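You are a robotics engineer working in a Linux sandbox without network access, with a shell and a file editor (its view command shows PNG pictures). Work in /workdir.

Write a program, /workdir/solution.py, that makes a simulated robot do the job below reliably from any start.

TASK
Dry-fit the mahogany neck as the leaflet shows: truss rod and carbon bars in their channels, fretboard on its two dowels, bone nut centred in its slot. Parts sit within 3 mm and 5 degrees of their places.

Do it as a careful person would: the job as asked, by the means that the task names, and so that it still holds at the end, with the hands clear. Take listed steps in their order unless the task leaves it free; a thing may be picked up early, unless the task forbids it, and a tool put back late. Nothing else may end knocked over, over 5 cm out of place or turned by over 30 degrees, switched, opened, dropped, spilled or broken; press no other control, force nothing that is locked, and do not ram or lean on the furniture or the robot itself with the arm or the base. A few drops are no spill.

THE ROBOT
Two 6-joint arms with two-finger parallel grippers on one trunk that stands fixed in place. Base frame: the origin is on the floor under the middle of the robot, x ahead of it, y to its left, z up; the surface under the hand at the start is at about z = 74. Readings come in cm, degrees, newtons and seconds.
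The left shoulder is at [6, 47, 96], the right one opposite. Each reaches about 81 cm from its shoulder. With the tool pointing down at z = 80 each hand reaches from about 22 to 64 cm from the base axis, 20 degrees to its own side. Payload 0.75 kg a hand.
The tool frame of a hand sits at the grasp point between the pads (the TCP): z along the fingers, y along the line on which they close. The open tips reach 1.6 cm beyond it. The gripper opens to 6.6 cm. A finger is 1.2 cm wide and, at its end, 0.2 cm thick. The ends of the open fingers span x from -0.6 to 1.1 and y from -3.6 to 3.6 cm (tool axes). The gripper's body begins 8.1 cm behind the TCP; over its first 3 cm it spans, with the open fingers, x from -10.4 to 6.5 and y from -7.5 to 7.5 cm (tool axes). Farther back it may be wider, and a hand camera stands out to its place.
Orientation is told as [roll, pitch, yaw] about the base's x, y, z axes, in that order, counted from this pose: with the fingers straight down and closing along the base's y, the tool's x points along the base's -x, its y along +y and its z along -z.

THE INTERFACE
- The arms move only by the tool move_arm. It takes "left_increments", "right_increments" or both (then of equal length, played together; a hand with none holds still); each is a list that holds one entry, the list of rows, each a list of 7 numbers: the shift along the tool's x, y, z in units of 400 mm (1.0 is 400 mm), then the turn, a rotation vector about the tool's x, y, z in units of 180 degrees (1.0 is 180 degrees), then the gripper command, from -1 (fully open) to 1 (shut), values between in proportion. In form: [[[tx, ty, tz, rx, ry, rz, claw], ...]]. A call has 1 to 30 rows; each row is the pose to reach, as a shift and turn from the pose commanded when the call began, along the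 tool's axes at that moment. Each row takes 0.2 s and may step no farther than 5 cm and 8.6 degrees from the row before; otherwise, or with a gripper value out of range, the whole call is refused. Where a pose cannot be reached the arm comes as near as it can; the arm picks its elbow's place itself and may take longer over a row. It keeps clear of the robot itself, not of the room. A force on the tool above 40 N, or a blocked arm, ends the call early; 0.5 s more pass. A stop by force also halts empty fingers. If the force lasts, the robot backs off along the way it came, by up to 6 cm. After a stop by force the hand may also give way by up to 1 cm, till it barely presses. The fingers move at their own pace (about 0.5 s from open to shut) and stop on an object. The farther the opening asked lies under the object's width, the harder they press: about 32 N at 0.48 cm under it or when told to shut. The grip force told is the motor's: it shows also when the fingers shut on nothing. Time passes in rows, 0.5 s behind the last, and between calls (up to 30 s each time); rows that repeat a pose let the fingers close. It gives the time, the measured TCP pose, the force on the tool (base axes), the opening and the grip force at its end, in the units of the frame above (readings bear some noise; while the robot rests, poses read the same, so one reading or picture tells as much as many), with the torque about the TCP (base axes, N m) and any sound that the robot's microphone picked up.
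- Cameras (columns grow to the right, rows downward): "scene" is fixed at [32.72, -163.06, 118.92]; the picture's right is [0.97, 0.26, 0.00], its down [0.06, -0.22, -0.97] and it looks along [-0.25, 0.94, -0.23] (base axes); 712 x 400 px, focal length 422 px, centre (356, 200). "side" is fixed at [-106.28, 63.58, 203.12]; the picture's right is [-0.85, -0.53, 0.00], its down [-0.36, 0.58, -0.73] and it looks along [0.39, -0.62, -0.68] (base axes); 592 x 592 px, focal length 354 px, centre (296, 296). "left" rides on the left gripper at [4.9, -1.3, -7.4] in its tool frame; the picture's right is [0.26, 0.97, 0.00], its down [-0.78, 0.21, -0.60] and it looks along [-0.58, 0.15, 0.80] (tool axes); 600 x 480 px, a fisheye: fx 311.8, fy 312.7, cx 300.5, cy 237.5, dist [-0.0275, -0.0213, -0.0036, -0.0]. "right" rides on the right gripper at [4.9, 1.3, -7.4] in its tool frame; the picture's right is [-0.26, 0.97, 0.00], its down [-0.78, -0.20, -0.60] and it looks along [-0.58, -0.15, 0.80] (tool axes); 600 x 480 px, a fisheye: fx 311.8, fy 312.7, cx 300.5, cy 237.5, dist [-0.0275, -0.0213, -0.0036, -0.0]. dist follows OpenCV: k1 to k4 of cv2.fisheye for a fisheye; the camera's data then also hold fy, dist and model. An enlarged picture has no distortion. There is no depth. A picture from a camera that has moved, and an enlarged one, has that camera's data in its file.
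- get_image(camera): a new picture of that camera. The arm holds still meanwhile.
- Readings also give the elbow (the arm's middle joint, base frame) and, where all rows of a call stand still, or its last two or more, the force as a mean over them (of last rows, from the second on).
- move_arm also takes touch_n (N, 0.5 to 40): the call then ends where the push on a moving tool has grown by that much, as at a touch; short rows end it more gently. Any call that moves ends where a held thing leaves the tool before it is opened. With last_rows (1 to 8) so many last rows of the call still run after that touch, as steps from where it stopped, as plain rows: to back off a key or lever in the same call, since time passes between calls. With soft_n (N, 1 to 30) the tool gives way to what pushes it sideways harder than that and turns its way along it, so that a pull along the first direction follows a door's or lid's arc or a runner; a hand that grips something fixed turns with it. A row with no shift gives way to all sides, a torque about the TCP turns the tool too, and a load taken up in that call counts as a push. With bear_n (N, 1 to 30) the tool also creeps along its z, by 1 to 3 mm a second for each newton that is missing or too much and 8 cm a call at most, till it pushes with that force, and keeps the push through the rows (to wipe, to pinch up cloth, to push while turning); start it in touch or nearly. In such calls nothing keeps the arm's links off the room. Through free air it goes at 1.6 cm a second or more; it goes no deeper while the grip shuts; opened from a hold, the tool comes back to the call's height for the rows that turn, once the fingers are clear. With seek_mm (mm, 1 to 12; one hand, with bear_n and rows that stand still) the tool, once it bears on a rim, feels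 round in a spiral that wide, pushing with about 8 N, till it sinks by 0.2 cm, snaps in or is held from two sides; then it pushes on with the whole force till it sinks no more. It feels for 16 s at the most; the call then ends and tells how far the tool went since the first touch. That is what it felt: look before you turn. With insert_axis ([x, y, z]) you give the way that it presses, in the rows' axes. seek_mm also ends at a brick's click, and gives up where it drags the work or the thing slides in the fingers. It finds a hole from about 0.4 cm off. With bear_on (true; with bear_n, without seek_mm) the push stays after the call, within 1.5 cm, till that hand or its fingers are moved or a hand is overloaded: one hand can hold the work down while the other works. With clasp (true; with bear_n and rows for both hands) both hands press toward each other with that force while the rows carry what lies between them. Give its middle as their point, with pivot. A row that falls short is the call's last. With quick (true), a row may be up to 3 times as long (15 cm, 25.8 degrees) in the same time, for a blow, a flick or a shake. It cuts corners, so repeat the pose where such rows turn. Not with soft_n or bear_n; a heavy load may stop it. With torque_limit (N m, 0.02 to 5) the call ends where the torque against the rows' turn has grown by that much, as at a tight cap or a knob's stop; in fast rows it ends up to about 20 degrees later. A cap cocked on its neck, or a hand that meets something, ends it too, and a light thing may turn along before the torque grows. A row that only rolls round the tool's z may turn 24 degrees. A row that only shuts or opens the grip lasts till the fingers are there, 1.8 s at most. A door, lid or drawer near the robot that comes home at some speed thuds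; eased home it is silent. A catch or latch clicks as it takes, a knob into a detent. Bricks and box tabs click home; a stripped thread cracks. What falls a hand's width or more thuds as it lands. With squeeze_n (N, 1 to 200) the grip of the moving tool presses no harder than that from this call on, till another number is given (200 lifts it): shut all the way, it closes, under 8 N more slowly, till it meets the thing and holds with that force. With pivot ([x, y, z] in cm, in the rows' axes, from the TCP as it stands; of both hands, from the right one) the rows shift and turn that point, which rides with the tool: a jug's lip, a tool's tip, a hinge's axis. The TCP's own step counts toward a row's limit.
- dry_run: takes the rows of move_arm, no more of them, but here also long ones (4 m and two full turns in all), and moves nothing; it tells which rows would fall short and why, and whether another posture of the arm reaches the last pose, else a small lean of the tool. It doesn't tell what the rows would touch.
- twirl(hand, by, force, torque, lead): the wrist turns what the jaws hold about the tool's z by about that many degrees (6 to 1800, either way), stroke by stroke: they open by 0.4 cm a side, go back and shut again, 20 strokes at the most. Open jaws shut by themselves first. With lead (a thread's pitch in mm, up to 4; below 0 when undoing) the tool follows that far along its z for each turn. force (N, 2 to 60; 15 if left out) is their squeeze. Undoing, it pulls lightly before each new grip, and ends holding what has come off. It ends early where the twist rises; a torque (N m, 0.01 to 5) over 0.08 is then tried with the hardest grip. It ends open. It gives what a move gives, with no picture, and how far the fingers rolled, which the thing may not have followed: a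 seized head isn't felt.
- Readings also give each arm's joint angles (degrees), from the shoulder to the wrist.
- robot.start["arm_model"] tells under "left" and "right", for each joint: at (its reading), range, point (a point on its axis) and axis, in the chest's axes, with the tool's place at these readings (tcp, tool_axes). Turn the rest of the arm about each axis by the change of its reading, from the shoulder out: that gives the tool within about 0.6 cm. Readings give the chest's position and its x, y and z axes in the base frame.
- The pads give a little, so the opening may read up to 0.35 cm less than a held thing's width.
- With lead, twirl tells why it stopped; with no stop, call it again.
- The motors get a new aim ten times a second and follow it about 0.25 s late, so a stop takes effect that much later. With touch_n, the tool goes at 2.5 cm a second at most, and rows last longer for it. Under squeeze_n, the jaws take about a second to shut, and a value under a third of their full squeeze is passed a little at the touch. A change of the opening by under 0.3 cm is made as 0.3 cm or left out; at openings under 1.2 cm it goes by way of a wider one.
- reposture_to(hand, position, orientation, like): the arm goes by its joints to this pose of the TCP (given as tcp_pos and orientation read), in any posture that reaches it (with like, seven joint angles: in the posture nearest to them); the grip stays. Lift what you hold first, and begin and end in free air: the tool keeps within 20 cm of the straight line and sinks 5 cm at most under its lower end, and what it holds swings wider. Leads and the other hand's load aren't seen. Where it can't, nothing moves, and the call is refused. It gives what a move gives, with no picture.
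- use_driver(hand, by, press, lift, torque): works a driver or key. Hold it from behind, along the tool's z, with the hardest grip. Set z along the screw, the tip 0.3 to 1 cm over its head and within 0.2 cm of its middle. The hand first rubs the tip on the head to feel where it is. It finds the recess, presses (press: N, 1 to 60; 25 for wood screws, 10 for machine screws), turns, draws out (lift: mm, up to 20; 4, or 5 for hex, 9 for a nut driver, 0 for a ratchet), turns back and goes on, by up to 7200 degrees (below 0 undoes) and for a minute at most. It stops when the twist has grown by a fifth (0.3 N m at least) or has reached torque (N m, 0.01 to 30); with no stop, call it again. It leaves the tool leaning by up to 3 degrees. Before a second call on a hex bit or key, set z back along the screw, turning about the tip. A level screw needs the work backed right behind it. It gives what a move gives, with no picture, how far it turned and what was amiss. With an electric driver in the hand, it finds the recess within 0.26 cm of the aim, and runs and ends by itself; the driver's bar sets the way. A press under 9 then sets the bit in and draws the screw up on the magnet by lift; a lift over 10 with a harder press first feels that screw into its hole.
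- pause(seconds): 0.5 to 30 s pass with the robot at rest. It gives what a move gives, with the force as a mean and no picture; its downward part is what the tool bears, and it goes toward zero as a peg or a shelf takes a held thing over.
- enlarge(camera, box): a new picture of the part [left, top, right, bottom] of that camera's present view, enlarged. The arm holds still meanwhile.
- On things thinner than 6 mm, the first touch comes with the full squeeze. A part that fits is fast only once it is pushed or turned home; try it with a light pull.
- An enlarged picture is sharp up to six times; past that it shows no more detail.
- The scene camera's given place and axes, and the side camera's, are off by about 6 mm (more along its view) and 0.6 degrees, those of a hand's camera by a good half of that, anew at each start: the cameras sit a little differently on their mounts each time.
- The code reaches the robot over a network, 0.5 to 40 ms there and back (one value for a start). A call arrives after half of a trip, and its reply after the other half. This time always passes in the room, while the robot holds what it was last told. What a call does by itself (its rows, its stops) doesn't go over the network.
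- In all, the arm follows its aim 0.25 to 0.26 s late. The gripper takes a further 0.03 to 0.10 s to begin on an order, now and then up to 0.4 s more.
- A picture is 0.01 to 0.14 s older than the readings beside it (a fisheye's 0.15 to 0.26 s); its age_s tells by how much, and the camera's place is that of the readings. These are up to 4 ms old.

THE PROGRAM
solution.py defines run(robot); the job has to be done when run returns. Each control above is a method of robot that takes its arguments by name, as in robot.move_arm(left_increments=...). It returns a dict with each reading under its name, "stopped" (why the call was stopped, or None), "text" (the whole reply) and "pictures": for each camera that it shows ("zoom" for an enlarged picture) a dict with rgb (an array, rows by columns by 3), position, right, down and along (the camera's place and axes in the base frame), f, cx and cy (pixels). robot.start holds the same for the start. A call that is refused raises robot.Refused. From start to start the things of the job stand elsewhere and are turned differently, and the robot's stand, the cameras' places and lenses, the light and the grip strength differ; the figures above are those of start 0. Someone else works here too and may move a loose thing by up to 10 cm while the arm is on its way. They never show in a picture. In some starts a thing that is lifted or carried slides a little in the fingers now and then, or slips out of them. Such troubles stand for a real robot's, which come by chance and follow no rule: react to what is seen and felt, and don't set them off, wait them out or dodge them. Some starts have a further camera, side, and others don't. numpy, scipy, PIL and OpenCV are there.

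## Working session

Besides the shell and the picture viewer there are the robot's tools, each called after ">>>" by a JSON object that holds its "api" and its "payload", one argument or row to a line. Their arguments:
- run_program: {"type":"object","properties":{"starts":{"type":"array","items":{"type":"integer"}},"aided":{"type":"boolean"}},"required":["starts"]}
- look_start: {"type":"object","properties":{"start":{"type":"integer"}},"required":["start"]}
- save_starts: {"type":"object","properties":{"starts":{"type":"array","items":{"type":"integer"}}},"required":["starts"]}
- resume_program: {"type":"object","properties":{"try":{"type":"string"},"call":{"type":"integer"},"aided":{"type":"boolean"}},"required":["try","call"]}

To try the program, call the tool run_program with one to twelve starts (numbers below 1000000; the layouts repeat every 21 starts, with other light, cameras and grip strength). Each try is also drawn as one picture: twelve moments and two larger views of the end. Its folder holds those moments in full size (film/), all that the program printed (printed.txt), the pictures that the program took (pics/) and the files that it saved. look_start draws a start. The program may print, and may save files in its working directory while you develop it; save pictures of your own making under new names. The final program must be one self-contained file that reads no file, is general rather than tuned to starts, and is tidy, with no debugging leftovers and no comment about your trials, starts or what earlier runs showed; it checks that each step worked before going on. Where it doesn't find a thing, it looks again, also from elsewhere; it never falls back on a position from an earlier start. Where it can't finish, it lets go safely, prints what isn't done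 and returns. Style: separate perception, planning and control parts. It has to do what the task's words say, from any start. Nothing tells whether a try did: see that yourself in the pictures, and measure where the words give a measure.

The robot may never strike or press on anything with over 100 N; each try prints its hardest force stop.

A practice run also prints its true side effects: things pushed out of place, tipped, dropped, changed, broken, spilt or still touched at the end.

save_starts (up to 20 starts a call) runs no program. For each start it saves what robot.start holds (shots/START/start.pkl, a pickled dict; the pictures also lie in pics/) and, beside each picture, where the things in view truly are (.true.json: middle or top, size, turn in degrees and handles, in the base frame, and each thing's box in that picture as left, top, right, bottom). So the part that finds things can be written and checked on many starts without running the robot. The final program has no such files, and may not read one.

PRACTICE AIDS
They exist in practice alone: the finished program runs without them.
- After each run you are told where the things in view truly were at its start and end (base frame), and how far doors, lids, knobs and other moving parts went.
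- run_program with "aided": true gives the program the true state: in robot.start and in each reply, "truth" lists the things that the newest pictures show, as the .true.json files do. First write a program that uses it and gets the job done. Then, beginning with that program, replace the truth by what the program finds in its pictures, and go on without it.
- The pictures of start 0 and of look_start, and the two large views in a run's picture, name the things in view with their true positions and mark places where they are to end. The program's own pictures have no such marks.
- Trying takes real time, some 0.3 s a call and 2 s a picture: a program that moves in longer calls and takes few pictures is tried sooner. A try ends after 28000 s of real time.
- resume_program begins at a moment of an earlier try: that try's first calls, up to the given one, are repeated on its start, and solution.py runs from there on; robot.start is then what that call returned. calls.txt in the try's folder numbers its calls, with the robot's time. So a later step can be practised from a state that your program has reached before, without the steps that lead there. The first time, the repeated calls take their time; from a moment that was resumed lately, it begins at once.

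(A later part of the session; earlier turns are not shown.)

>>> {"api": "run_program", "payload": {
  "starts": [259,280,301,211,232,215,216,210,220,218,212,214],
  "aided": true
}}

```text
start 259: the program ran to its end; ended at 2005 s after 1332 calls; force stops 0; side effects: none; picture: runs/045_start259/film.png
truly, at the start (base frame, cm): blue truss rod middle [54.5, -22.0, 75.8], turned -87.0 degrees; carbon bar middle [46.1, -22.5, 75.7], turned -87.0 degrees; carbon bar middle [50.3, -22.3, 75.7], turned -87.0 degrees; dotted fretboard middle [74.9, -28.7, 75.7], turned -86.0 degrees; black dowel middle [47.6, 2.5, 74.9], turned -54.0 degrees; black dowel middle [48.1, -21.7, 74.9], turned 15.0 degrees; bone top nut middle [47.4, 16.9, 74.6], turned 24.0 degrees; rod rest middle [50.3, -22.3, 74.8], turned -87.0 degrees; dowel block middle [49.5, 9.0, 75.0], turned -90.0 degrees; mahogany neck middle [63.0, -15.4, 76.0], turned -90.0 degrees; gold speed knob middle [47.7, -57.3, 76.5], turned 90.0 degrees; gold speed knob middle [47.7, -62.5, 76.5], turned 90.0 degrees; brown pickup box lid flap middle [59.5, 31.2, 74.1], turned to 0.0 degrees (shut 90.0, open 0.0); brown pickup box right lid wing middle [48.3, 40.7, 74.1], turned to 0.0 degrees (shut 90.0, open 0.0)
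truly, at the end (base frame, cm): blue truss rod middle [63.0, -25.8, 76.6], turned -90.0 degrees; carbon bar middle [61.9, -24.0, 76.7], turned -90.0 degrees; carbon bar middle [64.2, -23.9, 76.7], turned -90.0 degrees; dotted fretboard middle [74.0, -29.3, 75.7], turned -106.0 degrees; bone top nut middle [47.4, 16.9, 74.6], turned 24.0 degrees; brown pickup box right lid wing middle [48.3, 40.7, 74.1], turned to 0.0 degrees (shut 90.0, open 0.0); brown pickup box right back ear middle [47.2, 51.4, 74.1], turned to 0.0 degrees (shut 90.0, open 0.0); gold speed knob middle [47.7, -57.3, 76.5], turned 90.0 degrees; rod rest middle [50.3, -22.2, 74.8], turned -87.0 degrees; brown pickup box right side middle [47.2, 62.2, 74.1], turned to 0.0 degrees (shut 90.0, open 0.0); gold speed knob middle [53.5, -57.3, 76.5], turned 90.0 degrees; brown pickup box lid middle [59.5, 41.0, 74.1], turned to 0.0 degrees (shut 90.0, open 0.0); brown pickup box lid flap middle [59.5, 31.2, 74.1], turned to 0.0 degrees (shut 90.0, open 0.0); brown pickup box back wall middle [59.5, 51.3, 74.1], turned to -0.0 degrees (shut 90.0, open 0.0); thumbwheel post middle [59.3, -57.5, 76.5], turned 90.0 degrees
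truly, parts that move: brown pickup box lid flap turns from 90 (shut) to 0 (open) degrees: 0 at the start, 0 to 0 on the way, 0 at the end; brown pickup box right lid wing turns from 90 (shut) to 0 (open) degrees: 0 at the start, 0 to 0 on the way, 0 at the end; brown pickup box right back ear turns from 90 (shut) to 0 (open) degrees: 0 at the start, 0 to 0 on the way, 0 at the end; brown pickup box right side turns from 90 (shut) to 0 (open) degrees: 0 at the start, 0 to 0 on the way, 0 at the end; brown pickup box lid turns from 90 (shut) to 0 (open) degrees: 0 at the start, 0 to 0 on the way, 0 at the end; brown pickup box back wall turns from 90 (shut) to 0 (open) degrees: -0 at the start, -0 to -0 on the way, -0 at the end; brown pickup box left lid wing turns from 90 (shut) to 0 (open) degrees: 0 at the start, 0 to 0 on the way, 0 at the end; brown pickup box left back ear turns from 90 (shut) to 0 (open) degrees: 0 at the start, 0 to 0 on the way, 0 at the end

start 280: the program ran to its end; ended at 2958 s after 1870 calls; force stops 0; side effects: none; picture: runs/045_start280/film.png
truly, at the start (base frame, cm): blue truss rod middle [54.5, -22.0, 75.8], turned -87.0 degrees; carbon bar middle [46.1, -22.5, 75.7], turned -87.0 degrees; carbon bar middle [50.3, -22.3, 75.7], turned -87.0 degrees; dotted fretboard middle [74.9, -28.7, 75.7], turned -86.0 degrees; black dowel middle [47.6, 2.5, 74.9], turned -54.0 degrees; black dowel middle [48.1, -21.7, 74.9], turned 15.0 degrees; bone top nut middle [47.4, 16.9, 74.6], turned 24.0 degrees; dowel block middle [49.5, 9.0, 75.0], turned -90.0 degrees; rod rest middle [50.3, -22.3, 74.8], turned -87.0 degrees; mahogany neck middle [63.0, -15.4, 76.0], turned -90.0 degrees; gold speed knob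 middle [47.7, -57.3, 76.5], turned 90.0 degrees; brown pickup box lid flap middle [59.5, 31.2, 74.1], turned to 0.0 degrees (shut 90.0, open 0.0); gold speed knob middle [53.5, -57.3, 76.5], turned 90.0 degrees; brown pickup box right lid wing middle [48.3, 40.7, 74.1], turned to 0.0 degrees (shut 90.0, open 0.0); gold speed knob middle [47.7, -62.5, 76.5], turned 90.0 degrees
truly, at the end (base frame, cm): blue truss rod middle [62.9, -25.9, 76.6], turned -90.0 degrees; carbon bar middle [61.8, -24.0, 76.7], turned -90.0 degrees; carbon bar middle [64.1, -24.0, 76.7], turned -90.0 degrees; dotted fretboard middle [62.9, -24.1, 77.4], turned -90.0 degrees; black dowel middle [64.2, -2.3, 76.8], turned 104.0 degrees; bone top nut middle [63.0, -0.2, 77.4], turned 0.0 degrees; brown pickup box right lid wing middle [48.3, 40.7, 74.1], turned to 0.0 degrees (shut 90.0, open 0.0); brown pickup box right back ear middle [47.2, 51.4, 74.1], turned to 0.0 degrees (shut 90.0, open 0.0); gold speed knob middle [47.7, -57.3, 76.5], turned 90.0 degrees; brown pickup box right side middle [47.2, 62.2, 74.1], turned to 0.0 degrees (shut 90.0, open 0.0); rod rest middle [50.1, -22.3, 74.8], turned -86.0 degrees; gold speed knob middle [47.7, -62.5, 76.5], turned 90.0 degrees; gold speed knob middle [53.5, -57.3, 76.5], turned 90.0 degrees; brown pickup box lid middle [59.5, 41.0, 74.1], turned to 0.0 degrees (shut 90.0, open 0.0); gold speed knob middle [47.7, -67.7, 76.5], turned 90.0 degrees; brown pickup box lid flap middle [59.5, 31.2, 74.1], turned to 0.0 degrees (shut 90.0, open 0.0)
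truly, parts that move: brown pickup box lid flap turns from 90 (shut) to 0 (open) degrees: 0 at the start, 0 to 0 on the way, 0 at the end; brown pickup box right lid wing turns from 90 (shut) to 0 (open) degrees: 0 at the start, 0 to 0 on the way, 0 at the end; brown pickup box right back ear turns from 90 (shut) to 0 (open) degrees: 0 at the start, 0 to 0 on the way, 0 at the end; brown pickup box right side turns from 90 (shut) to 0 (open) degrees: 0 at the start, 0 to 0 on the way, 0 at the end; brown pickup box lid turns from 90 (shut) to 0 (open) degrees: 0 at the start, 0 to 0 on the way, 0 at the end; brown pickup box left lid wing turns from 90 (shut) to 0 (open) degrees: 0 at the start, 0 to 0 on the way, 0 at the end; brown pickup box back wall turns from 90 (shut) to 0 (open) degrees: -0 at the start, -0 to -0 on the way, -0 at the end; brown pickup box left back ear turns from 90 (shut) to 0 (open) degrees: 0 at the start, 0 to 0 on the way, 0 at the end

start 301: the program ran to its end; ended at 1832 s after 1206 calls; force stops 0; side effects: none; picture: runs/045_start301/film.png
truly, at the start (base frame, cm): blue truss rod middle [54.5, -22.0, 75.8], turned -87.0 degrees; carbon bar middle [46.1, -22.5, 75.7], turned -87.0 degrees; carbon bar middle [50.3, -22.3, 75.7], turned -87.0 degrees; dotted fretboard middle [74.9, -28.7, 75.7], turned -86.0 degrees; black dowel middle [47.6, 2.5, 74.9], turned -54.0 degrees; black dowel middle [48.1, -21.7, 74.9], turned 15.0 degrees; bone top nut middle [47.4, 16.9, 74.6], turned 24.0 degrees; rod rest middle [50.3, -22.3, 74.8], turned -87.0 degrees; mahogany neck middle [63.0, -15.4, 76.0], turned -90.0 degrees; gold speed knob middle [47.7, -57.3, 76.5], turned 90.0 degrees; gold speed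 knob middle [53.5, -57.3, 76.5], turned 90.0 degrees; dowel block middle [49.5, 9.0, 75.0], turned -90.0 degrees; gold speed knob middle [47.7, -62.5, 76.5], turned 90.0 degrees; cream switch tip middle [53.5, -62.5, 77.0], turned 90.0 degrees; tailpiece stud middle [64.5, -57.5, 76.3], turned 90.0 degrees; fretboard rest middle [74.9, -28.7, 74.7], turned -86.0 degrees
truly, at the end (base frame, cm): blue truss rod middle [63.0, -25.8, 76.6], turned -90.0 degrees; carbon bar middle [61.8, -23.9, 76.7], turned -90.0 degrees; carbon bar middle [64.1, -23.9, 76.7], turned -90.0 degrees; dotted fretboard middle [62.9, -23.9, 77.4], turned -90.0 degrees; black dowel middle [64.2, -2.2, 76.8], turned -45.0 degrees; bone top nut middle [62.9, -0.1, 77.4], turned 0.0 degrees; brown pickup box right lid wing middle [48.3, 40.7, 74.1], turned to 0.0 degrees (shut 90.0, open 0.0); brown pickup box right back ear middle [47.2, 51.4, 74.1], turned to 0.0 degrees (shut 90.0, open 0.0); gold speed knob middle [47.7, -57.3, 76.5], turned 90.0 degrees; brown pickup box right side middle [47.2, 62.2, 74.1], turned to 0.0 degrees (shut 90.0, open 0.0); rod rest middle [50.3, -22.1, 74.8], turned -86.0 degrees; gold speed knob middle [47.7, -62.5, 76.5], turned 90.0 degrees; gold speed knob middle [53.5, -57.3, 76.5], turned 90.0 degrees; brown pickup box lid middle [59.5, 41.0, 74.1], turned to 0.0 degrees (shut 90.0, open 0.0); gold speed knob middle [47.7, -67.7, 76.5], turned 90.0 degrees; brown pickup box lid flap middle [59.5, 31.2, 74.1], turned to 0.0 degrees (shut 90.0, open 0.0)
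truly, parts that move: brown pickup box right lid wing turns from 90 (shut) to 0 (open) degrees: 0 at the start, 0 to 0 on the way, 0 at the end; brown pickup box right back ear turns from 90 (shut) to 0 (open) degrees: 0 at the start, 0 to 0 on the way, 0 at the end; brown pickup box right side turns from 90 (shut) to 0 (open) degrees: 0 at the start, 0 to 0 on the way, 0 at the end; brown pickup box lid turns from 90 (shut) to 0 (open) degrees: 0 at the start, 0 to 0 on the way, 0 at the end; brown pickup box lid flap turns from 90 (shut) to 0 (open) degrees: 0 at the start, 0 to 0 on the way, 0 at the end; brown pickup box back wall turns from 90 (shut) to 0 (open) degrees: -0 at the start, -0 to -0 on the way, -0 at the end; brown pickup box left lid wing turns from 90 (shut) to 0 (open) degrees: 0 at the start, 0 to 0 on the way, 0 at the end; brown pickup box left back ear turns from 90 (shut) to 0 (open) degrees: 0 at the start, 0 to 0 on the way, 0 at the end

start 211: the program ran to its end; ended at 1972 s after 1254 calls; force stops 0; side effects: none; picture: runs/045_start211/film.png
truly, at the start (base frame, cm): blue truss rod middle [44.2, -4.9, 75.8], turned -94.0 degrees; carbon bar middle [35.9, -4.2, 75.7], turned -94.0 degrees; carbon bar middle [40.1, -4.5, 75.7], turned -94.0 degrees; dotted fretboard middle [64.9, 6.5, 75.7], turned -92.0 degrees; black dowel middle [31.3, 26.9, 74.9], turned 118.0 degrees; black dowel middle [29.8, 5.8, 74.9], turned -135.0 degrees; bone top nut middle [60.1, 15.7, 74.6], turned -104.0 degrees; rod rest middle [40.1, -4.5, 74.8], turned -94.0 degrees; dowel block middle [39.5, 29.0, 75.0], turned -90.0 degrees; mahogany neck middle [53.0, 4.6, 76.0], turned -90.0 degrees; gold speed knob middle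 [37.7, -37.3, 76.5], turned 90.0 degrees; gold speed knob middle [43.5, -37.3, 76.5], turned 90.0 degrees; thumbwheel post middle [49.3, -37.5, 76.5], turned 90.0 degrees; gold speed knob middle [37.7, -42.5, 76.5], turned 90.0 degrees; cream switch tip middle [43.5, -42.5, 77.0], turned 90.0 degrees; tailpiece stud middle [54.5, -37.5, 76.3], turned 90.0 degrees
truly, at the end (base frame, cm): blue truss rod middle [53.0, -5.8, 76.6], turned -90.0 degrees; carbon bar middle [54.2, -3.9, 76.7], turned -90.0 degrees; carbon bar middle [51.9, -4.0, 76.7], turned -90.0 degrees; dotted fretboard middle [53.1, -4.0, 77.4], turned -90.0 degrees; black dowel middle [54.3, 17.7, 76.9], turned -85.0 degrees; bone top nut middle [53.0, 19.8, 77.4], turned -180.0 degrees; gold speed knob middle [37.7, -42.5, 76.5], turned 90.0 degrees; gold speed knob middle [37.7, -37.3, 76.5], turned 90.0 degrees; gold speed knob middle [37.7, -47.7, 76.5], turned 90.0 degrees; cream switch tip middle [43.5, -42.5, 77.0], turned 90.0 degrees; gold speed knob middle [43.5, -37.3, 76.5], turned 90.0 degrees; knurled switch nut middle [43.5, -47.7, 76.7], turned 90.0 degrees; dowel block middle [39.5, 29.0, 75.0], turned -90.0 degrees; thumbwheel post middle [49.3, -42.5, 76.5], turned 90.0 degrees; thumbwheel post middle [49.3, -37.5, 76.5], turned 90.0 degrees; cream switch ring middle [49.3, -47.7, 76.6], turned -90.0 degrees
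truly, parts that move: brown pickup box right lid wing turns from 90 (shut) to 0 (open) degrees: 0 at the start, 0 to 0 on the way, 0 at the end; brown pickup box lid flap turns from 90 (shut) to 0 (open) degrees: 0 at the start, 0 to 0 on the way, 0 at the end; brown pickup box lid turns from 90 (shut) to 0 (open) degrees: 0 at the start, 0 to 0 on the way, 0 at the end; brown pickup box right back ear turns from 90 (shut) to 0 (open) degrees: 0 at the start, 0 to 0 on the way, 0 at the end; brown pickup box left lid wing turns from 90 (shut) to 0 (open) degrees: 0 at the start, 0 to 0 on the way, 0 at the end

start 232: the program ran to its end; ended at 2888 s after 1946 calls; force stops 0; side effects: none; picture: runs/045_start232/film.png
truly, at the start (base frame, cm): blue truss rod middle [44.2, -4.9, 75.8], turned -94.0 degrees; carbon bar middle [35.9, -4.2, 75.7], turned -94.0 degrees; carbon bar middle [40.1, -4.6, 75.7], turned -94.0 degrees; dotted fretboard middle [64.9, 6.5, 75.7], turned -92.0 degrees; black dowel middle [31.3, 26.9, 74.9], turned 118.0 degrees; black dowel middle [29.8, 5.8, 74.9], turned -135.0 degrees; bone top nut middle [60.1, 15.7, 74.6], turned -104.0 degrees; rod rest middle [40.1, -4.6, 74.8], turned -94.0 degrees; dowel block middle [39.5, 29.0, 75.0], turned -90.0 degrees; mahogany neck middle [53.0, 4.6, 76.0], turned -90.0 degrees; gold speed knob middle [37.7, -37.3, 76.5], turned 90.0 degrees; gold speed knob middle [43.5, -37.3, 76.5], turned 90.0 degrees; thumbwheel post middle [49.3, -37.5, 76.5], turned 90.0 degrees; fretboard rest middle [64.9, 6.5, 74.7], turned -92.0 degrees; brown pickup box lid flap middle [49.5, 51.2, 74.1], turned to 0.0 degrees (shut 90.0, open 0.0); gold speed knob middle [37.7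, -42.5, 76.5], turned 90.0 degrees
truly, at the end (base frame, cm): blue truss rod middle [53.0, -5.9, 76.6], turned -90.0 degrees; carbon bar middle [54.1, -4.0, 76.7], turned -90.0 degrees; carbon bar middle [51.8, -4.0, 76.7], turned -90.0 degrees; dotted fretboard middle [58.2, -4.7, 75.7], turned -90.0 degrees; bone top nut middle [33.3, 16.5, 74.6], turned 1.0 degrees; gold speed knob middle [37.7, -42.5, 76.5], turned 90.0 degrees; gold speed knob middle [37.7, -37.3, 76.5], turned 90.0 degrees; gold speed knob middle [37.7, -47.7, 76.5], turned 90.0 degrees; cream switch tip middle [43.5, -42.5, 77.0], turned 90.0 degrees; gold speed knob middle [43.5, -37.3, 76.5], turned 90.0 degrees; knurled switch nut middle [43.5, -47.7, 76.7], turned 90.0 degrees; dowel block middle [39.5, 29.0, 75.0], turned -90.0 degrees; thumbwheel post middle [49.3, -42.5, 76.5], turned 90.0 degrees; thumbwheel post middle [49.3, -37.5, 76.5], turned 90.0 degrees; cream switch ring middle [49.3, -47.7, 76.6], turned -90.0 degrees; hardware board middle [50.5, -42.5, 75.4], turned -90.0 degrees
truly, parts that move: brown pickup box lid flap turns from 90 (shut) to 0 (open) degrees: 0 at the start, 0 to 0 on the way, 0 at the end; brown pickup box right lid wing turns from 90 (shut) to 0 (open) degrees: 0 at the start, 0 to 0 on the way, 0 at the end; brown pickup box lid turns from 90 (shut) to 0 (open) degrees: 0 at the start, 0 to 0 on the way, 0 at the end; brown pickup box right back ear turns from 90 (shut) to 0 (open) degrees: 0 at the start, 0 to 0 on the way, 0 at the end; brown pickup box left lid wing turns from 90 (shut) to 0 (open) degrees: 0 at the start, 0 to 0 on the way, 0 at the end

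start 215: the program ran to its end; ended at 1921 s after 1210 calls; force stops 0; side effects: none; picture: runs/045_start215/film.png
truly, at the start (base frame, cm): blue truss rod middle [49.9, -21.6, 75.8], turned -93.0 degrees; carbon bar middle [41.5, -21.2, 75.7], turned -93.0 degrees; carbon bar middle [45.7, -21.4, 75.7], turned -93.0 degrees; dotted fretboard middle [69.5, -21.9, 75.7], turned -90.0 degrees; black dowel middle [37.0, 18.0, 74.9], turned 50.0 degrees; black dowel middle [52.6, 5.7, 74.9], turned 41.0 degrees; bone top nut middle [47.7, -10.7, 75.5], turned -96.0 degrees; dowel block middle [44.5, 9.0, 75.0], turned -90.0 degrees; rod rest middle [45.7, -21.4, 74.8], turned -93.0 degrees; mahogany neck middle [58.0, -15.4, 76.0], turned -90.0 degrees; brown pickup box lid flap middle [54.5, 31.2, 74.1], turned to 0.0 degrees (shut 90.0, open 0.0); brown pickup box right lid wing middle [43.2, 40.7, 74.1], turned to 0.0 degrees (shut 90.0, open 0.0)
truly, at the end (base frame, cm): blue truss rod middle [58.0, -25.9, 76.6], turned -90.0 degrees; carbon bar middle [56.8, -24.0, 76.7], turned -90.0 degrees; carbon bar middle [59.1, -24.0, 76.7], turned -90.0 degrees; dotted fretboard middle [57.9, -24.0, 77.4], turned -90.0 degrees; bone top nut middle [57.9, -0.2, 77.4], turned 0.0 degrees; brown pickup box right lid wing middle [43.2, 40.7, 74.1], turned to 0.0 degrees (shut 90.0, open 0.0); brown pickup box right back ear middle [42.2, 51.4, 74.1], turned to 0.0 degrees (shut 90.0, open 0.0); gold speed knob middle [42.7, -57.3, 76.5], turned 90.0 degrees; gold speed knob middle [42.7, -62.5, 76.5], turned 90.0 degrees; gold speed knob middle [48.5, -57.3, 76.5], turned 90.0 degrees; rod rest middle [45.6, -21.4, 74.8], turned -93.0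 degrees; brown pickup box right side middle [42.2, 62.2, 74.1], turned to 0.0 degrees (shut 90.0, open 0.0); brown pickup box lid middle [54.5, 41.1, 74.1], turned to 0.0 degrees (shut 90.0, open 0.0); cream switch tip middle [48.5, -62.5, 77.0], turned 90.0 degrees; brown pickup box lid flap middle [54.5, 31.2, 74.1], turned to 0.0 degrees (shut 90.0, open 0.0); brown pickup box back wall middle [54.5, 51.4, 74.1], turned to -0.0 degrees (shut 90.0, open 0.0)
truly, parts that move: brown pickup box lid flap turns from 90 (shut) to 0 (open) degrees: 0 at the start, 0 to 0 on the way, 0 at the end; brown pickup box right lid wing turns from 90 (shut) to 0 (open) degrees: 0 at the start, 0 to 0 on the way, 0 at the end; brown pickup box right back ear turns from 90 (shut) to 0 (open) degrees: 0 at the start, 0 to 0 on the way, 0 at the end; brown pickup box right side turns from 90 (shut) to 0 (open) degrees: 0 at the start, 0 to 0 on the way, 0 at the end; brown pickup box lid turns from 90 (shut) to 0 (open) degrees: 0 at the start, 0 to 0 on the way, 0 at the end; brown pickup box back wall turns from 90 (shut) to 0 (open) degrees: -0 at the start, -0 to -0 on the way, -0 at the end; brown pickup box left lid wing turns from 90 (shut) to 0 (open) degrees: 0 at the start, 0 to 0 on the way, 0 at the end; brown pickup box left back ear turns from 90 (shut) to 0 (open) degrees: 0 at the start, 0 to 0 on the way, 0 at the end

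start 216: the program ran to its end; ended at 1930 s after 1224 calls; force stops 0; side effects: none; picture: runs/045_start216/film.png
truly, at the start (base frame, cm): blue truss rod middle [41.5, -3.3, 75.8], turned -91.0 degrees; carbon bar middle [33.1, -3.2, 75.7], turned -91.0 degrees; carbon bar middle [37.3, -3.2, 75.7], turned -91.0 degrees; dotted fretboard middle [64.1, -2.0, 75.7], turned -91.0 degrees; black dowel middle [45.4, 20.0, 74.9], turned 20.0 degrees; black dowel middle [32.9, 19.4, 74.9], turned -76.0 degrees; bone top nut middle [62.0, 11.3, 76.6], turned -54.0 degrees; dowel block middle [39.5, 29.0, 75.0], turned -90.0 degrees; rod rest middle [37.3, -3.2, 74.8], turned -91.0 degrees; gold speed knob middle [37.7, -37.3, 76.5], turned 90.0 degrees; gold speed knob middle [43.5, -37.3, 76.5], turned 90.0 degrees; mahogany neck middle [53.0, 4.6, 76.0], turned -90.0 degrees; gold speed knob middle [37.7, -42.5, 76.5], turned 90.0 degrees; cream switch tip middle [43.5, -42.5, 77.0], turned 90.0 degrees; brown pickup box lid flap middle [49.5, 51.2, 74.1], turned to 0.0 degrees (shut 90.0, open 0.0); fretboard rest middle [64.1, -2.0, 74.7], turned -91.0 degrees
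truly, at the end (base frame, cm): blue truss rod middle [53.0, -5.9, 76.6], turned -90.0 degrees; carbon bar middle [51.8, -4.0, 76.7], turned -90.0 degrees; carbon bar middle [54.1, -4.0, 76.7], turned -90.0 degrees; dotted fretboard middle [52.9, -4.0, 77.4], turned -90.0 degrees; black dowel middle [54.2, 17.7, 77.0], turned -107.0 degrees; bone top nut middle [53.1, 19.8, 77.4], turned -180.0 degrees; gold speed knob middle [37.7, -37.3, 76.5], turned 90.0 degrees; gold speed knob middle [37.7, -42.5, 76.5], turned 90.0 degrees; gold speed knob middle [37.7, -47.7, 76.5], turned 90.0 degrees; cream switch tip middle [43.5, -42.5, 77.0], turned 90.0 degrees; gold speed knob middle [43.5, -37.3, 76.5], turned 90.0 degrees; dowel block middle [39.5, 29.0, 75.0], turned -90.0 degrees; knurled switch nut middle [43.5, -47.7, 76.7], turned 90.0 degrees; thumbwheel post middle [49.3, -37.5, 76.5], turned 90.0 degrees; thumbwheel post middle [49.3, -42.5, 76.5], turned 90.0 degrees; cream switch ring middle [49.3, -47.7, 76.6], turned -90.0 degrees
truly, parts that move: brown pickup box lid flap turns from 90 (shut) to 0 (open) degrees: 0 at the start, 0 to 0 on the way, 0 at the end; brown pickup box right lid wing turns from 90 (shut) to 0 (open) degrees: 0 at the start, 0 to 0 on the way, 0 at the end; brown pickup box lid turns from 90 (shut) to 0 (open) degrees: 0 at the start, 0 to 0 on the way, 0 at the end; brown pickup box right back ear turns from 90 (shut) to 0 (open) degrees: 0 at the start, 0 to 0 on the way, 0 at the end; brown pickup box left lid wing turns from 90 (shut) to 0 (open) degrees: 0 at the start, 0 to 0 on the way, 0 at the end; brown pickup box back wall turns from 90 (shut) to 0 (open) degrees: -0 at the start, -0 to -0 on the way, -0 at the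 end

start 210: the program ran to its end; ended at 1612 s after 1048 calls; force stops 0; side effects: none; picture: runs/045_start210/film.png
truly, at the start (base frame, cm): blue truss rod middle [42.0, -28.9, 75.8], turned -89.0 degrees; carbon bar middle [33.6, -29.0, 75.7], turned -89.0 degrees; carbon bar middle [37.8, -28.9, 75.7], turned -89.0 degrees; dotted fretboard middle [63.4, -23.4, 75.7], turned -89.0 degrees; black dowel middle [33.5, -0.2, 74.9], turned -146.0 degrees; black dowel middle [32.4, 2.4, 74.9], turned 121.0 degrees; bone top nut middle [46.0, 16.7, 74.6], turned 89.0 degrees; dowel block middle [39.5, 9.0, 75.0], turned -90.0 degrees; rod rest middle [37.8, -28.9, 74.8], turned -89.0 degrees; mahogany neck middle [53.0, -15.4, 76.0], turned -90.0 degrees; brown pickup box lid flap middle [49.5, 31.2, 74.1], turned to 0.0 degrees (shut 90.0, open 0.0); gold speed knob middle [37.7, -57.3, 76.5], turned 90.0 degrees; gold speed knob middle [43.5, -57.3, 76.5], turned 90.0 degrees; thumbwheel post middle [49.3, -57.5, 76.5], turned 90.0 degrees; fretboard rest middle [63.4, -23.4, 74.7], turned -89.0 degrees; gold speed knob middle [37.7, -62.5, 76.5], turned 90.0 degrees
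truly, at the end (base frame, cm): blue truss rod middle [53.0, -25.9, 76.6], turned -90.0 degrees; carbon bar middle [51.8, -24.0, 76.7], turned -90.0 degrees; carbon bar middle [54.1, -24.0, 76.7], turned -90.0 degrees; dotted fretboard middle [53.0, -24.0, 77.4], turned -90.0 degrees; black dowel middle [54.2, -2.3, 76.8], turned 139.0 degrees; bone top nut middle [53.1, -0.3, 77.4], turned -180.0 degrees; brown pickup box right lid wing middle [38.3, 40.7, 74.1], turned to 0.0 degrees (shut 90.0, open 0.0); rod rest middle [37.8, -28.9, 74.8], turned -89.0 degrees; brown pickup box right back ear middle [37.2, 51.4, 74.1], turned to 0.0 degrees (shut 90.0, open 0.0); gold speed knob middle [37.7, -57.3, 76.5], turned 90.0 degrees; gold speed knob middle [43.5, -57.3, 76.5], turned 90.0 degrees; gold speed knob middle [37.7, -62.5, 76.5], turned 90.0 degrees; brown pickup box lid middle [49.5, 41.0, 74.1], turned to 0.0 degrees (shut 90.0, open 0.0); brown pickup box right side middle [37.2, 62.2, 74.1], turned to 0.0 degrees (shut 90.0, open 0.0); brown pickup box lid flap middle [49.5, 31.2, 74.1], turned to 0.0 degrees (shut 90.0, open 0.0); cream switch tip middle [43.5, -62.5, 77.0], turned 90.0 degrees
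truly, parts that move: brown pickup box lid flap turns from 90 (shut) to 0 (open) degrees: 0 at the start, 0 to 0 on the way, 0 at the end; brown pickup box right lid wing turns from 90 (shut) to 0 (open) degrees: 0 at the start, 0 to 0 on the way, 0 at the end; brown pickup box right back ear turns from 90 (shut) to 0 (open) degrees: 0 at the start, 0 to 0 on the way, 0 at the end; brown pickup box lid turns from 90 (shut) to 0 (open) degrees: 0 at the start, 0 to 0 on the way, 0 at the end; brown pickup box right side turns from 90 (shut) to 0 (open) degrees: 0 at the start, 0 to 0 on the way, 0 at the end; brown pickup box back wall turns from 90 (shut) to 0 (open) degrees: -0 at the start, -0 to -0 on the way, -0 at the end; brown pickup box left lid wing turns from 90 (shut) to 0 (open) degrees: 0 at the start, 0 to 0 on the way, 0 at the end; brown pickup box left back ear turns from 90 (shut) to 0 (open) degrees: 0 at the start, 0 to 0 on the way, 0 at the end

start 220: the program ran to its end; ended at 1870 s after 1282 calls; force stops 0; side effects: none; picture: runs/045_start220/film.png
truly, at the start (base frame, cm): blue truss rod middle [37.0, -22.4, 75.8], turned -94.0 degrees; carbon bar middle [28.6, -21.8, 75.7], turned -94.0 degrees; carbon bar middle [32.8, -22.1, 75.7], turned -94.0 degrees; dotted fretboard middle [60.1, -20.1, 75.7], turned -91.0 degrees; black dowel middle [36.0, 16.4, 74.9], turned 151.0 degrees; black dowel middle [41.8, -7.9, 74.9], turned -42.0 degrees; bone top nut middle [28.6, 5.3, 74.6], turned 103.0 degrees; dowel block middle [34.5, 9.0, 75.0], turned -90.0 degrees; brown pickup box lid flap middle [44.5, 31.2, 74.1], turned to 0.0 degrees (shut 90.0, open 0.0); rod rest middle [32.8, -22.1, 74.8], turned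 -94.0 degrees; mahogany neck middle [48.0, -15.4, 76.0], turned -90.0 degrees; brown pickup box lid middle [44.5, 41.0, 74.1], turned to 0.0 degrees (shut 90.0, open 0.0); brown pickup box right lid wing middle [33.3, 40.7, 74.1], turned to 0.0 degrees (shut 90.0, open 0.0); brown pickup box left lid wing middle [55.7, 40.7, 74.1], turned to 0.0 degrees (shut 90.0, open 0.0); fretboard rest middle [60.1, -20.1, 74.7], turned -91.0 degrees; gold speed knob middle [32.7, -57.3, 76.5], turned 90.0 degrees
truly, at the end (base frame, cm): blue truss rod middle [48.0, -25.9, 76.6], turned -90.0 degrees; carbon bar middle [46.8, -24.0, 76.7], turned -90.0 degrees; carbon bar middle [49.1, -24.0, 76.7], turned -90.0 degrees; dotted fretboard middle [47.9, -24.2, 77.4], turned -90.0 degrees; black dowel middle [49.2, -2.4, 76.8], turned -135.0 degrees; bone top nut middle [48.0, -0.2, 77.4], turned 0.0 degrees; brown pickup box right lid wing middle [33.3, 40.7, 74.1], turned to 0.0 degrees (shut 90.0, open 0.0); brown pickup box right back ear middle [32.2, 51.4, 74.1], turned to 0.0 degrees (shut 90.0, open 0.0); gold speed knob middle [32.7, -57.3, 76.5], turned 90.0 degrees; gold speed knob middle [38.5, -57.3, 76.5], turned 90.0 degrees; rod rest middle [32.8, -22.1, 74.8], turned -94.0 degrees; brown pickup box lid middle [44.5, 41.0, 74.1], turned to 0.0 degrees (shut 90.0, open 0.0); gold speed knob middle [32.7, -62.5, 76.5], turned 90.0 degrees; brown pickup box lid flap middle [44.5, 31.2, 74.1], turned to 0.0 degrees (shut 90.0, open 0.0); brown pickup box back wall middle [44.5, 51.3, 74.1], turned to -0.0 degrees (shut 90.0, open 0.0); cream switch tip middle [38.5, -62.5, 77.0], turned 90.0 degrees
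truly, parts that move: brown pickup box lid flap turns from 90 (shut) to 0 (open) degrees: 0 at the start, 0 to 0 on the way, 0 at the end; brown pickup box lid turns from 90 (shut) to 0 (open) degrees: 0 at the start, 0 to 0 on the way, 0 at the end; brown pickup box right lid wing turns from 90 (shut) to 0 (open) degrees: 0 at the start, 0 to 0 on the way, 0 at the end; brown pickup box left lid wing turns from 90 (shut) to 0 (open) degrees: 0 at the start, 0 to 0 on the way, 0 at the end; brown pickup box right back ear turns from 90 (shut) to 0 (open) degrees: 0 at the start, 0 to 0 on the way, 0 at the end; brown pickup box back wall turns from 90 (shut) to 0 (open) degrees: -0 at the start, -0 to -0 on the way, -0 at the end; brown pickup box right side turns from 90 (shut) to 0 (open) degrees: 0 at the start, 0 to 0 on the way, 0 at the end; brown pickup box left back ear turns from 90 (shut) to 0 (open) degrees: 0 at the start, 0 to 0 on the way, 0 at the end

start 218: the program ran to its end; ended at 1932 s after 1342 calls; force stops 0; side effects: none; picture: runs/045_start218/film.png
truly, at the start (base frame, cm): blue truss rod middle [41.3, -20.0, 75.8], turned -89.0 degrees; carbon bar middle [32.9, -20.1, 75.7], turned -89.0 degrees; carbon bar middle [37.1, -20.0, 75.7], turned -89.0 degrees; dotted fretboard middle [66.0, -16.6, 75.7], turned -92.0 degrees; black dowel middle [44.8, 1.2, 74.9], turned -15.0 degrees; bone top nut middle [31.6, 16.6, 74.6], turned -66.0 degrees; dowel block middle [37.0, 11.2, 75.0], turned -101.0 degrees; rod rest middle [37.1, -20.0, 74.8], turned -89.0 degrees; mahogany neck middle [53.0, -15.4, 76.0], turned -90.0 degrees; gold speed knob middle [37.7, -57.3, 76.5], turned 90.0 degrees; gold speed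 knob middle [43.5, -57.3, 76.5], turned 90.0 degrees; fretboard rest middle [66.0, -16.6, 74.7], turned -92.0 degrees; thumbwheel post middle [49.3, -57.5, 76.5], turned 90.0 degrees; brown pickup box lid flap middle [49.5, 31.2, 74.1], turned to 0.0 degrees (shut 90.0, open 0.0); tailpiece stud middle [54.5, -57.5, 76.3], turned 90.0 degrees; cream switch tip middle [43.5, -62.5, 77.0], turned 90.0 degrees
truly, at the end (base frame, cm): blue truss rod middle [53.0, -25.8, 76.6], turned -90.0 degrees; carbon bar middle [51.8, -23.9, 76.7], turned -90.0 degrees; carbon bar middle [54.1, -24.0, 76.7], turned -90.0 degrees; dotted fretboard middle [52.9, -23.9, 77.4], turned -90.0 degrees; black dowel middle [54.3, -2.3, 76.8], turned 45.0 degrees; bone top nut middle [52.9, -0.1, 77.4], turned 180.0 degrees; brown pickup box right lid wing middle [38.3, 40.7, 74.1], turned to 0.0 degrees (shut 90.0, open 0.0); brown pickup box right back ear middle [37.2, 51.4, 74.1], turned to 0.0 degrees (shut 90.0, open 0.0); gold speed knob middle [37.7, -57.3, 76.5], turned 90.0 degrees; rod rest middle [37.0, -20.0, 74.8], turned -89.0 degrees; gold speed knob middle [43.5, -57.3, 76.5], turned 90.0 degrees; gold speed knob middle [37.7, -62.5, 76.5], turned 90.0 degrees; brown pickup box lid middle [49.5, 41.0, 74.1], turned to 0.0 degrees (shut 90.0, open 0.0); brown pickup box right side middle [37.2, 62.2, 74.1], turned to 0.0 degrees (shut 90.0, open 0.0); brown pickup box lid flap middle [49.5, 31.2, 74.1], turned to 0.0 degrees (shut 90.0, open 0.0); cream switch tip middle [43.5, -62.5, 77.0], turned 90.0 degrees
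truly, parts that move: brown pickup box lid flap turns from 90 (shut) to 0 (open) degrees: 0 at the start, 0 to 0 on the way, 0 at the end; brown pickup box right lid wing turns from 90 (shut) to 0 (open) degrees: 0 at the start, 0 to 0 on the way, 0 at the end; brown pickup box right back ear turns from 90 (shut) to 0 (open) degrees: 0 at the start, 0 to 0 on the way, 0 at the end; brown pickup box lid turns from 90 (shut) to 0 (open) degrees: 0 at the start, 0 to 0 on the way, 0 at the end; brown pickup box right side turns from 90 (shut) to 0 (open) degrees: 0 at the start, 0 to 0 on the way, 0 at the end; brown pickup box back wall turns from 90 (shut) to 0 (open) degrees: -0 at the start, -0 to -0 on the way, -0 at the end; brown pickup box left lid wing turns from 90 (shut) to 0 (open) degrees: 0 at the start, 0 to 0 on the way, 0 at the end; brown pickup box left back ear turns from 90 (shut) to 0 (open) degrees: 0 at the start, 0 to 0 on the way, 0 at the end

start 212: the program ran to its end; ended at 2826 s after 1785 calls; force stops 1, the hardest at 40 N; side effects: none; picture: runs/045_start212/film.png
truly, at the start (base frame, cm): blue truss rod middle [47.9, -20.6, 75.8], turned -83.0 degrees; carbon bar middle [39.5, -21.6, 75.7], turned -83.0 degrees; carbon bar middle [43.7, -21.1, 75.7], turned -83.0 degrees; dotted fretboard middle [67.8, -24.0, 75.7], turned -90.0 degrees; black dowel middle [49.8, 11.0, 74.9], turned 37.0 degrees; black dowel middle [45.9, 6.0, 74.9], turned 60.0 degrees; bone top nut middle [41.6, -19.4, 74.6], turned 109.0 degrees; dowel block middle [41.4, 11.6, 75.0], turned -97.0 degrees; rod rest middle [43.7, -21.1, 74.8], turned -83.0 degrees; gold speed knob middle [42.7, -57.3, 76.5], turned 90.0 degrees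; gold speed knob middle [48.5, -57.3, 76.5], turned 90.0 degrees; mahogany neck middle [58.0, -15.4, 76.0], turned -90.0 degrees; gold speed knob middle [42.7, -62.5, 76.5], turned 90.0 degrees; cream switch tip middle [48.5, -62.5, 77.0], turned 90.0 degrees; tailpiece stud middle [59.5, -57.5, 76.3], turned 90.0 degrees; fretboard rest middle [67.8, -24.0, 74.7], turned -90.0 degrees
truly, at the end (base frame, cm): blue truss rod middle [58.0, -25.9, 76.6], turned -90.0 degrees; carbon bar middle [56.9, -24.0, 76.7], turned -90.0 degrees; carbon bar middle [59.1, -24.1, 76.7], turned -90.0 degrees; dotted fretboard middle [58.0, -24.2, 77.4], turned -90.0 degrees; black dowel middle [59.3, -2.4, 76.8], turned 15.0 degrees; bone top nut middle [58.1, -0.3, 77.4], turned 0.0 degrees; brown pickup box right lid wing middle [43.3, 40.7, 74.1], turned to 0.0 degrees (shut 90.0, open 0.0); brown pickup box right back ear middle [42.2, 51.4, 74.1], turned to 0.0 degrees (shut 90.0, open 0.0); gold speed knob middle [42.7, -57.3, 76.5], turned 90.0 degrees; rod rest middle [44.2, -21.0, 74.8], turned -83.0 degrees; gold speed knob middle [42.7, -62.5, 76.5], turned 90.0 degrees; gold speed knob middle [48.5, -57.3, 76.5], turned 90.0 degrees; brown pickup box right side middle [42.2, 62.2, 74.1], turned to 0.0 degrees (shut 90.0, open 0.0); brown pickup box lid middle [54.5, 41.0, 74.1], turned to 0.0 degrees (shut 90.0, open 0.0); brown pickup box lid flap middle [54.5, 31.2, 74.1], turned to 0.0 degrees (shut 90.0, open 0.0); gold speed knob middle [42.7, -67.7, 76.5], turned 90.0 degrees
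truly, parts that move: brown pickup box right lid wing turns from 90 (shut) to 0 (open) degrees: 0 at the start, 0 to 0 on the way, 0 at the end; brown pickup box right back ear turns from 90 (shut) to 0 (open) degrees: 0 at the start, 0 to 0 on the way, 0 at the end; brown pickup box right side turns from 90 (shut) to 0 (open) degrees: 0 at the start, 0 to 0 on the way, 0 at the end; brown pickup box lid turns from 90 (shut) to 0 (open) degrees: 0 at the start, 0 to 0 on the way, 0 at the end; brown pickup box lid flap turns from 90 (shut) to 0 (open) degrees: 0 at the start, 0 to 0 on the way, 0 at the end; brown pickup box back wall turns from 90 (shut) to 0 (open) degrees: -0 at the start, -0 to -0 on the way, -0 at the end; brown pickup box left lid wing turns from 90 (shut) to 0 (open) degrees: 0 at the start, 0 to 0 on the way, 0 at the end; brown pickup box left back ear turns from 90 (shut) to 0 (open) degrees: 0 at the start, 0 to 0 on the way, 0 at the end

start 214: the program ran to its end; ended at 1450 s after 971 calls; force stops 0; side effects: none; picture: runs/045_start214/film.png
truly, at the start (base frame, cm): blue truss rod middle [47.5, -21.4, 75.8], turned -93.0 degrees; carbon bar middle [39.1, -21.0, 75.7], turned -93.0 degrees; carbon bar middle [43.3, -21.2, 75.7], turned -93.0 degrees; dotted fretboard middle [73.1, -19.6, 75.7], turned -85.0 degrees; black dowel middle [35.5, 1.7, 74.9], turned -36.0 degrees; black dowel middle [44.1, 4.2, 74.9], turned 38.0 degrees; bone top nut middle [36.3, 17.8, 74.6], turned 97.0 degrees; dowel block middle [44.5, 14.0, 75.0], turned -90.0 degrees; rod rest middle [43.3, -21.2, 74.8], turned -93.0 degrees; mahogany neck middle [58.0, -10.4, 76.0], turned -90.0 degrees; brown pickup box lid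 flap middle [54.5, 36.2, 74.1], turned to 0.0 degrees (shut 90.0, open 0.0)
truly, at the end (base frame, cm): blue truss rod middle [58.0, -20.8, 76.6], turned -90.0 degrees; carbon bar middle [56.8, -18.9, 76.7], turned -90.0 degrees; carbon bar middle [59.1, -18.9, 76.7], turned -90.0 degrees; dotted fretboard middle [57.9, -19.0, 77.4], turned -90.0 degrees; black dowel middle [59.2, 2.7, 76.8], turned 84.0 degrees; bone top nut middle [58.1, 4.8, 77.4], turned 0.0 degrees; gold speed knob middle [42.7, -52.3, 76.5], turned 90.0 degrees; brown pickup box right lid wing middle [43.3, 45.7, 74.1], turned to 0.0 degrees (shut 90.0, open 0.0); gold speed knob middle [42.7, -57.5, 76.5], turned 90.0 degrees; gold speed knob middle [48.5, -52.3, 76.5], turned 90.0 degrees; brown pickup box right back ear middle [42.2, 56.4, 74.1], turned to 0.0 degrees (shut 90.0, open 0.0); rod rest middle [43.0, -21.3, 74.8], turned -93.0 degrees; cream switch tip middle [48.5, -57.5, 77.0], turned 90.0 degrees; brown pickup box lid flap middle [54.5, 36.2, 74.1], turned to 0.0 degrees (shut 90.0, open 0.0); thumbwheel post middle [54.3, -52.5, 76.5], turned 90.0 degrees; brown pickup box lid middle [54.5, 46.0, 74.1], turned to 0.0 degrees (shut 90.0, open 0.0)
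truly, parts that move: brown pickup box lid flap turns from 90 (shut) to 0 (open) degrees: 0 at the start, 0 to 0 on the way, 0 at the end; brown pickup box right lid wing turns from 90 (shut) to 0 (open) degrees: 0 at the start, 0 to 0 on the way, 0 at the end; brown pickup box right back ear turns from 90 (shut) to 0 (open) degrees: 0 at the start, 0 to 0 on the way, 0 at the end; brown pickup box lid turns from 90 (shut) to 0 (open) degrees: 0 at the start, 0 to 0 on the way, 0 at the end; brown pickup box right side turns from 90 (shut) to 0 (open) degrees: 0 at the start, 0 to 0 on the way, 0 at the end; brown pickup box back wall turns from 90 (shut) to 0 (open) degrees: -0 at the start, -0 to -0 on the way, -0 at the end; brown pickup box left lid wing turns from 90 (shut) to 0 (open) degrees: 0 at the start, 0 to 0 on the way, 0 at the end; brown pickup box left back ear turns from 90 (shut) to 0 (open) degrees: 0 at the start, 0 to 0 on the way, 0 at the end
```

```bash
cd /workdir; for s in 259 280 301 211 232 215 216 210 220 218 212 214; do echo "== $s"; grep -E 'Setb|seated\.|Not fit|Error|DROP|SIDE|HALT|END' runs/045_start$s/out.txt | cut -c1-170; done
```

```text
== 259
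Setback: the fretboard is not where it should be.
Setback: the fretboard is out of reach.
Setback: the fretboard is out of reach.
Setback: the fretboard is out of reach.
Setback: the fretboard is out of reach.
Not fitted: fretboard, nut.
[354 c1332 2737s] END
== 280
Setback: the right hand has lost its part.
Setback: the dowel is not seated.
[332 c1250 2662s] HALT right  [2.7, 2.9, 17.9] ['right hand out of reach, approached as far as the arm can'] tip [1.42 13.21 4.15]
[333 c1251 2664s] HALT right  [3.7, 3.6, 23.4] ['right hand out of reach, approached as far as the arm can'] tip [1.17 13.12 3.87]
[334 c1252 2665s] HALT right  [2.2, 0.8, 23.9] ['right hand out of reach, approached as far as the arm can'] tip [1.15 13.12 3.82]
Setback: the right arm stopped: right hand out of reach, approached as far as the arm can.
All parts are seated.
[485 c1870 3640s] END
== 301
[239 c864 1873s] HALT right row 21 (right hand): the held thing left the tool; the commanded pose is now the mea [-0.7, 0.0, 1.9] [] tip [-14.57 -25.72 3.52]
Setback: the right arm stopped: stopped in row 21 (right hand): the held thing left the tool; the commanded pose is now the measured one.
[240 c866 1875s] HALT right row 4 (right hand): the force on the tool changed by as much as was asked; the comma [2.4, -0.6, 0.4] [] tip [-14.33 -25.69 3.33]
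All parts are seated.
[327 c1206 2521s] END
== 211
[240 c884 1995s] HALT right row 8 (right hand): the held thing left the tool; the commanded pose is now the meas [-5.6, -4.1, 0.0] [] tip [-0.18 -7.92 4.03]
Setback: the right arm stopped: stopped in row 8 (right hand): the held thing left the tool; the commanded pose is now the measured one.
All parts are seated.
[337 c1254 2675s] END
== 232
[304 c1102 2531s] HALT right row 7 (right hand): the held thing left the tool; the commanded pose is now the meas [3.7, 2.1, 0.1] [] tip [-0.01 -7.86 5.25]
Setback: the right arm stopped: stopped in row 7 (right hand): the held thing left the tool; the commanded pose is now the measured one.
Setback: the fretboard is out of reach.
Setback: the fretboard is out of reach.
Setback: the fretboard is out of reach.
Setback: the fretboard is out of reach.
Not fitted: fretboard, nut.
[486 c1946 3841s] END
== 215
[ 53 c179 679s] DROP truss rod 2 0.6 tip [-0.53 -10.85 5.38]
Setback: the held thing left the tool (injected).
All parts are seated.
[329 c1210 2614s] END
== 216
[ 53 c178 693s] DROP truss rod 2 0.75 tip [-0.12 -10.7 5.38]
Setback: the held thing left the tool (injected).
All parts are seated.
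[338 c1224 2740s] END
== 210
[ 53 c168 672s] DROP truss rod 2 0.7 tip [-0.32 -10.92 5.5]
Setback: the held thing left the tool (injected).
All parts are seated.
[316 c1048 2405s] END
== 220
[ 53 c174 678s] DROP truss rod 2 0.7 tip [-0.66 -10.91 5.37]
Setback: the held thing left the tool (injected).
[101 c335 1109s] HALT right row 5 (right hand): the held thing left the tool; the commanded pose is now the meas [-1.2, -0.3, -1.7] [] tip [-8.62 -7.66 2.94]
Setback: the right arm stopped: stopped in row 5 (right hand): the held thing left the tool; the commanded pose is now the measured one.
[149 c499 1403s] HALT right row 4 (right hand): the held thing left the tool; the commanded pose is now the meas [0.7, 1.0, 0.5] [] tip [-7.41 -8.15 6.23]
Setback: the right arm stopped: stopped in row 4 (right hand): the held thing left the tool; the commanded pose is now the measured one.
All parts are seated.
[387 c1282 2802s] END
== 218
[288 c974 2139s] HALT right row 2 (right hand): the held thing left the tool; the commanded pose is now the meas [-1.4, -0.9, -0.8] [] tip [-0.07 -9.09 5.07]
Setback: the right arm stopped: stopped in row 2 (right hand): the held thing left the tool; the commanded pose is now the measured one.
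All parts are seated.
[385 c1342 2807s] END
== 212
[166 c577 1399s] HALT left  [-8.3, 7.9, 1.8] ['left hand out of reach, approached as far as the arm can'] tip [1.16 13.13 4.29]
[167 c578 1400s] HALT left  [2.3, -1.6, 3.1] ['left hand out of reach, approached as far as the arm can'] tip [1.2 13.11 4.28]
[168 c579 1401s] HALT left  [-5.3, 3.8, 1.9] ['left hand out of reach, approached as far as the arm can'] tip [1.17 13.17 4.28]
Setback: the left arm stopped: left hand out of reach, approached as far as the arm can.
[277 c1002 2227s] HALT right row 3 (right hand): the force on the tool passed its limit at 40 N (the readings are [-1.6, -0.9, 0.9] [] tip [0.57 13.6 3.54]
Setback: the nut is not where it should be.
All parts are seated.
[484 c1785 3766s] END
== 214
All parts are seated.
[270 c971 2201s] END
```

```bash
cd /workdir; grep -n 'plan dowel' runs/045_start259/out.txt | tail -n 1 | cut -c1-40; awk '/^\[2[0-9][0-9] |^\[3[0-9][0-9] |Setb/' runs/045_start259/out.txt | grep -v -E '  look |cand (nut|dowel)|found nut|inspect nut' | sed -n '/fretboard/,$p' | cut -c1-200 | head -60
```

```text
210:[192 c646 1546s] plan dowel right co
[216 c729 1669s] measure fretboard sup 0.89/375 x 0.93/207 (10.41 -14.35 1.83) y-1.6 p0.1 r1.2 d [-0.06 0.4 0.19][0.1 -0.4 0.9] w 3.00 T[10.5 -14.4 1.7] y-2 t0
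[219 c744 1687s] measure fretboard sup 0.22/186 x 0.21/92 (9.52 -14.26 2.46) y-9.3 p0.2 r1.2 d [0.56 -0.02 0.63][0 0 -1.8] w 6.57 T[11.7 -14.1 1.7] y-14 t0
Setback: the fretboard is not where it should be.
[238 c853 1857s]   cand fretboard 1.78 q0.91/2477 (11.72 -14.11 1.69) y-14.1 p-0.0 r0.0 
[239 c853 1857s] found fretboard (11.72 -14.11 1.69) y-14.1 p-0.0 r0.0
[245 c862 1894s] plan fretboard NONE
[265 c976 2069s]   cand fretboard 1.91 q0.97/2753 (10.98 -13.92 1.63) y-15.7 p0.1 r1.9 
[266 c976 2069s] found fretboard (10.98 -13.92 1.63) y-15.7 p0.1 r1.9
[272 c986 2107s] plan fretboard NONE
[273 c986 2107s] plan fretboard NONE
Setback: the fretboard is out of reach.
[292 c1089 2274s]   cand fretboard 1.71 q0.93/2754 (10.99 -13.90 1.69) y-15.7 p-0.0 r0.0 
[293 c1089 2274s] found fretboard (10.99 -13.90 1.69) y-15.7 p-0.0 r0.0
[299 c1098 2334s] plan fretboard NONE
[300 c1098 2334s] plan fretboard NONE
Setback: the fretboard is out of reach.
[319 c1203 2486s]   cand fretboard 1.65 q0.94/2857 (10.98 -13.90 1.73) y-15.7 p-0.0 r0.7 
[320 c1203 2486s] found fretboard (10.98 -13.90 1.73) y-15.7 p-0.0 r0.7
[326 c1212 2527s] plan fretboard NONE
[327 c1212 2527s] plan fretboard NONE
Setback: the fretboard is out of reach.
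[346 c1319 2687s]   cand fretboard 1.86 q0.96/2712 (11.02 -13.91 1.69) y-15.7 p0.0 r2.3 
[347 c1319 2687s] found fretboard (11.02 -13.91 1.69) y-15.7 p0.0 r2.3
[353 c1329 2732s] plan fretboard NONE
[354 c1329 2732s] plan fretboard NONE
Setback: the fretboard is out of reach.
[354 c1332 2737s] END
```

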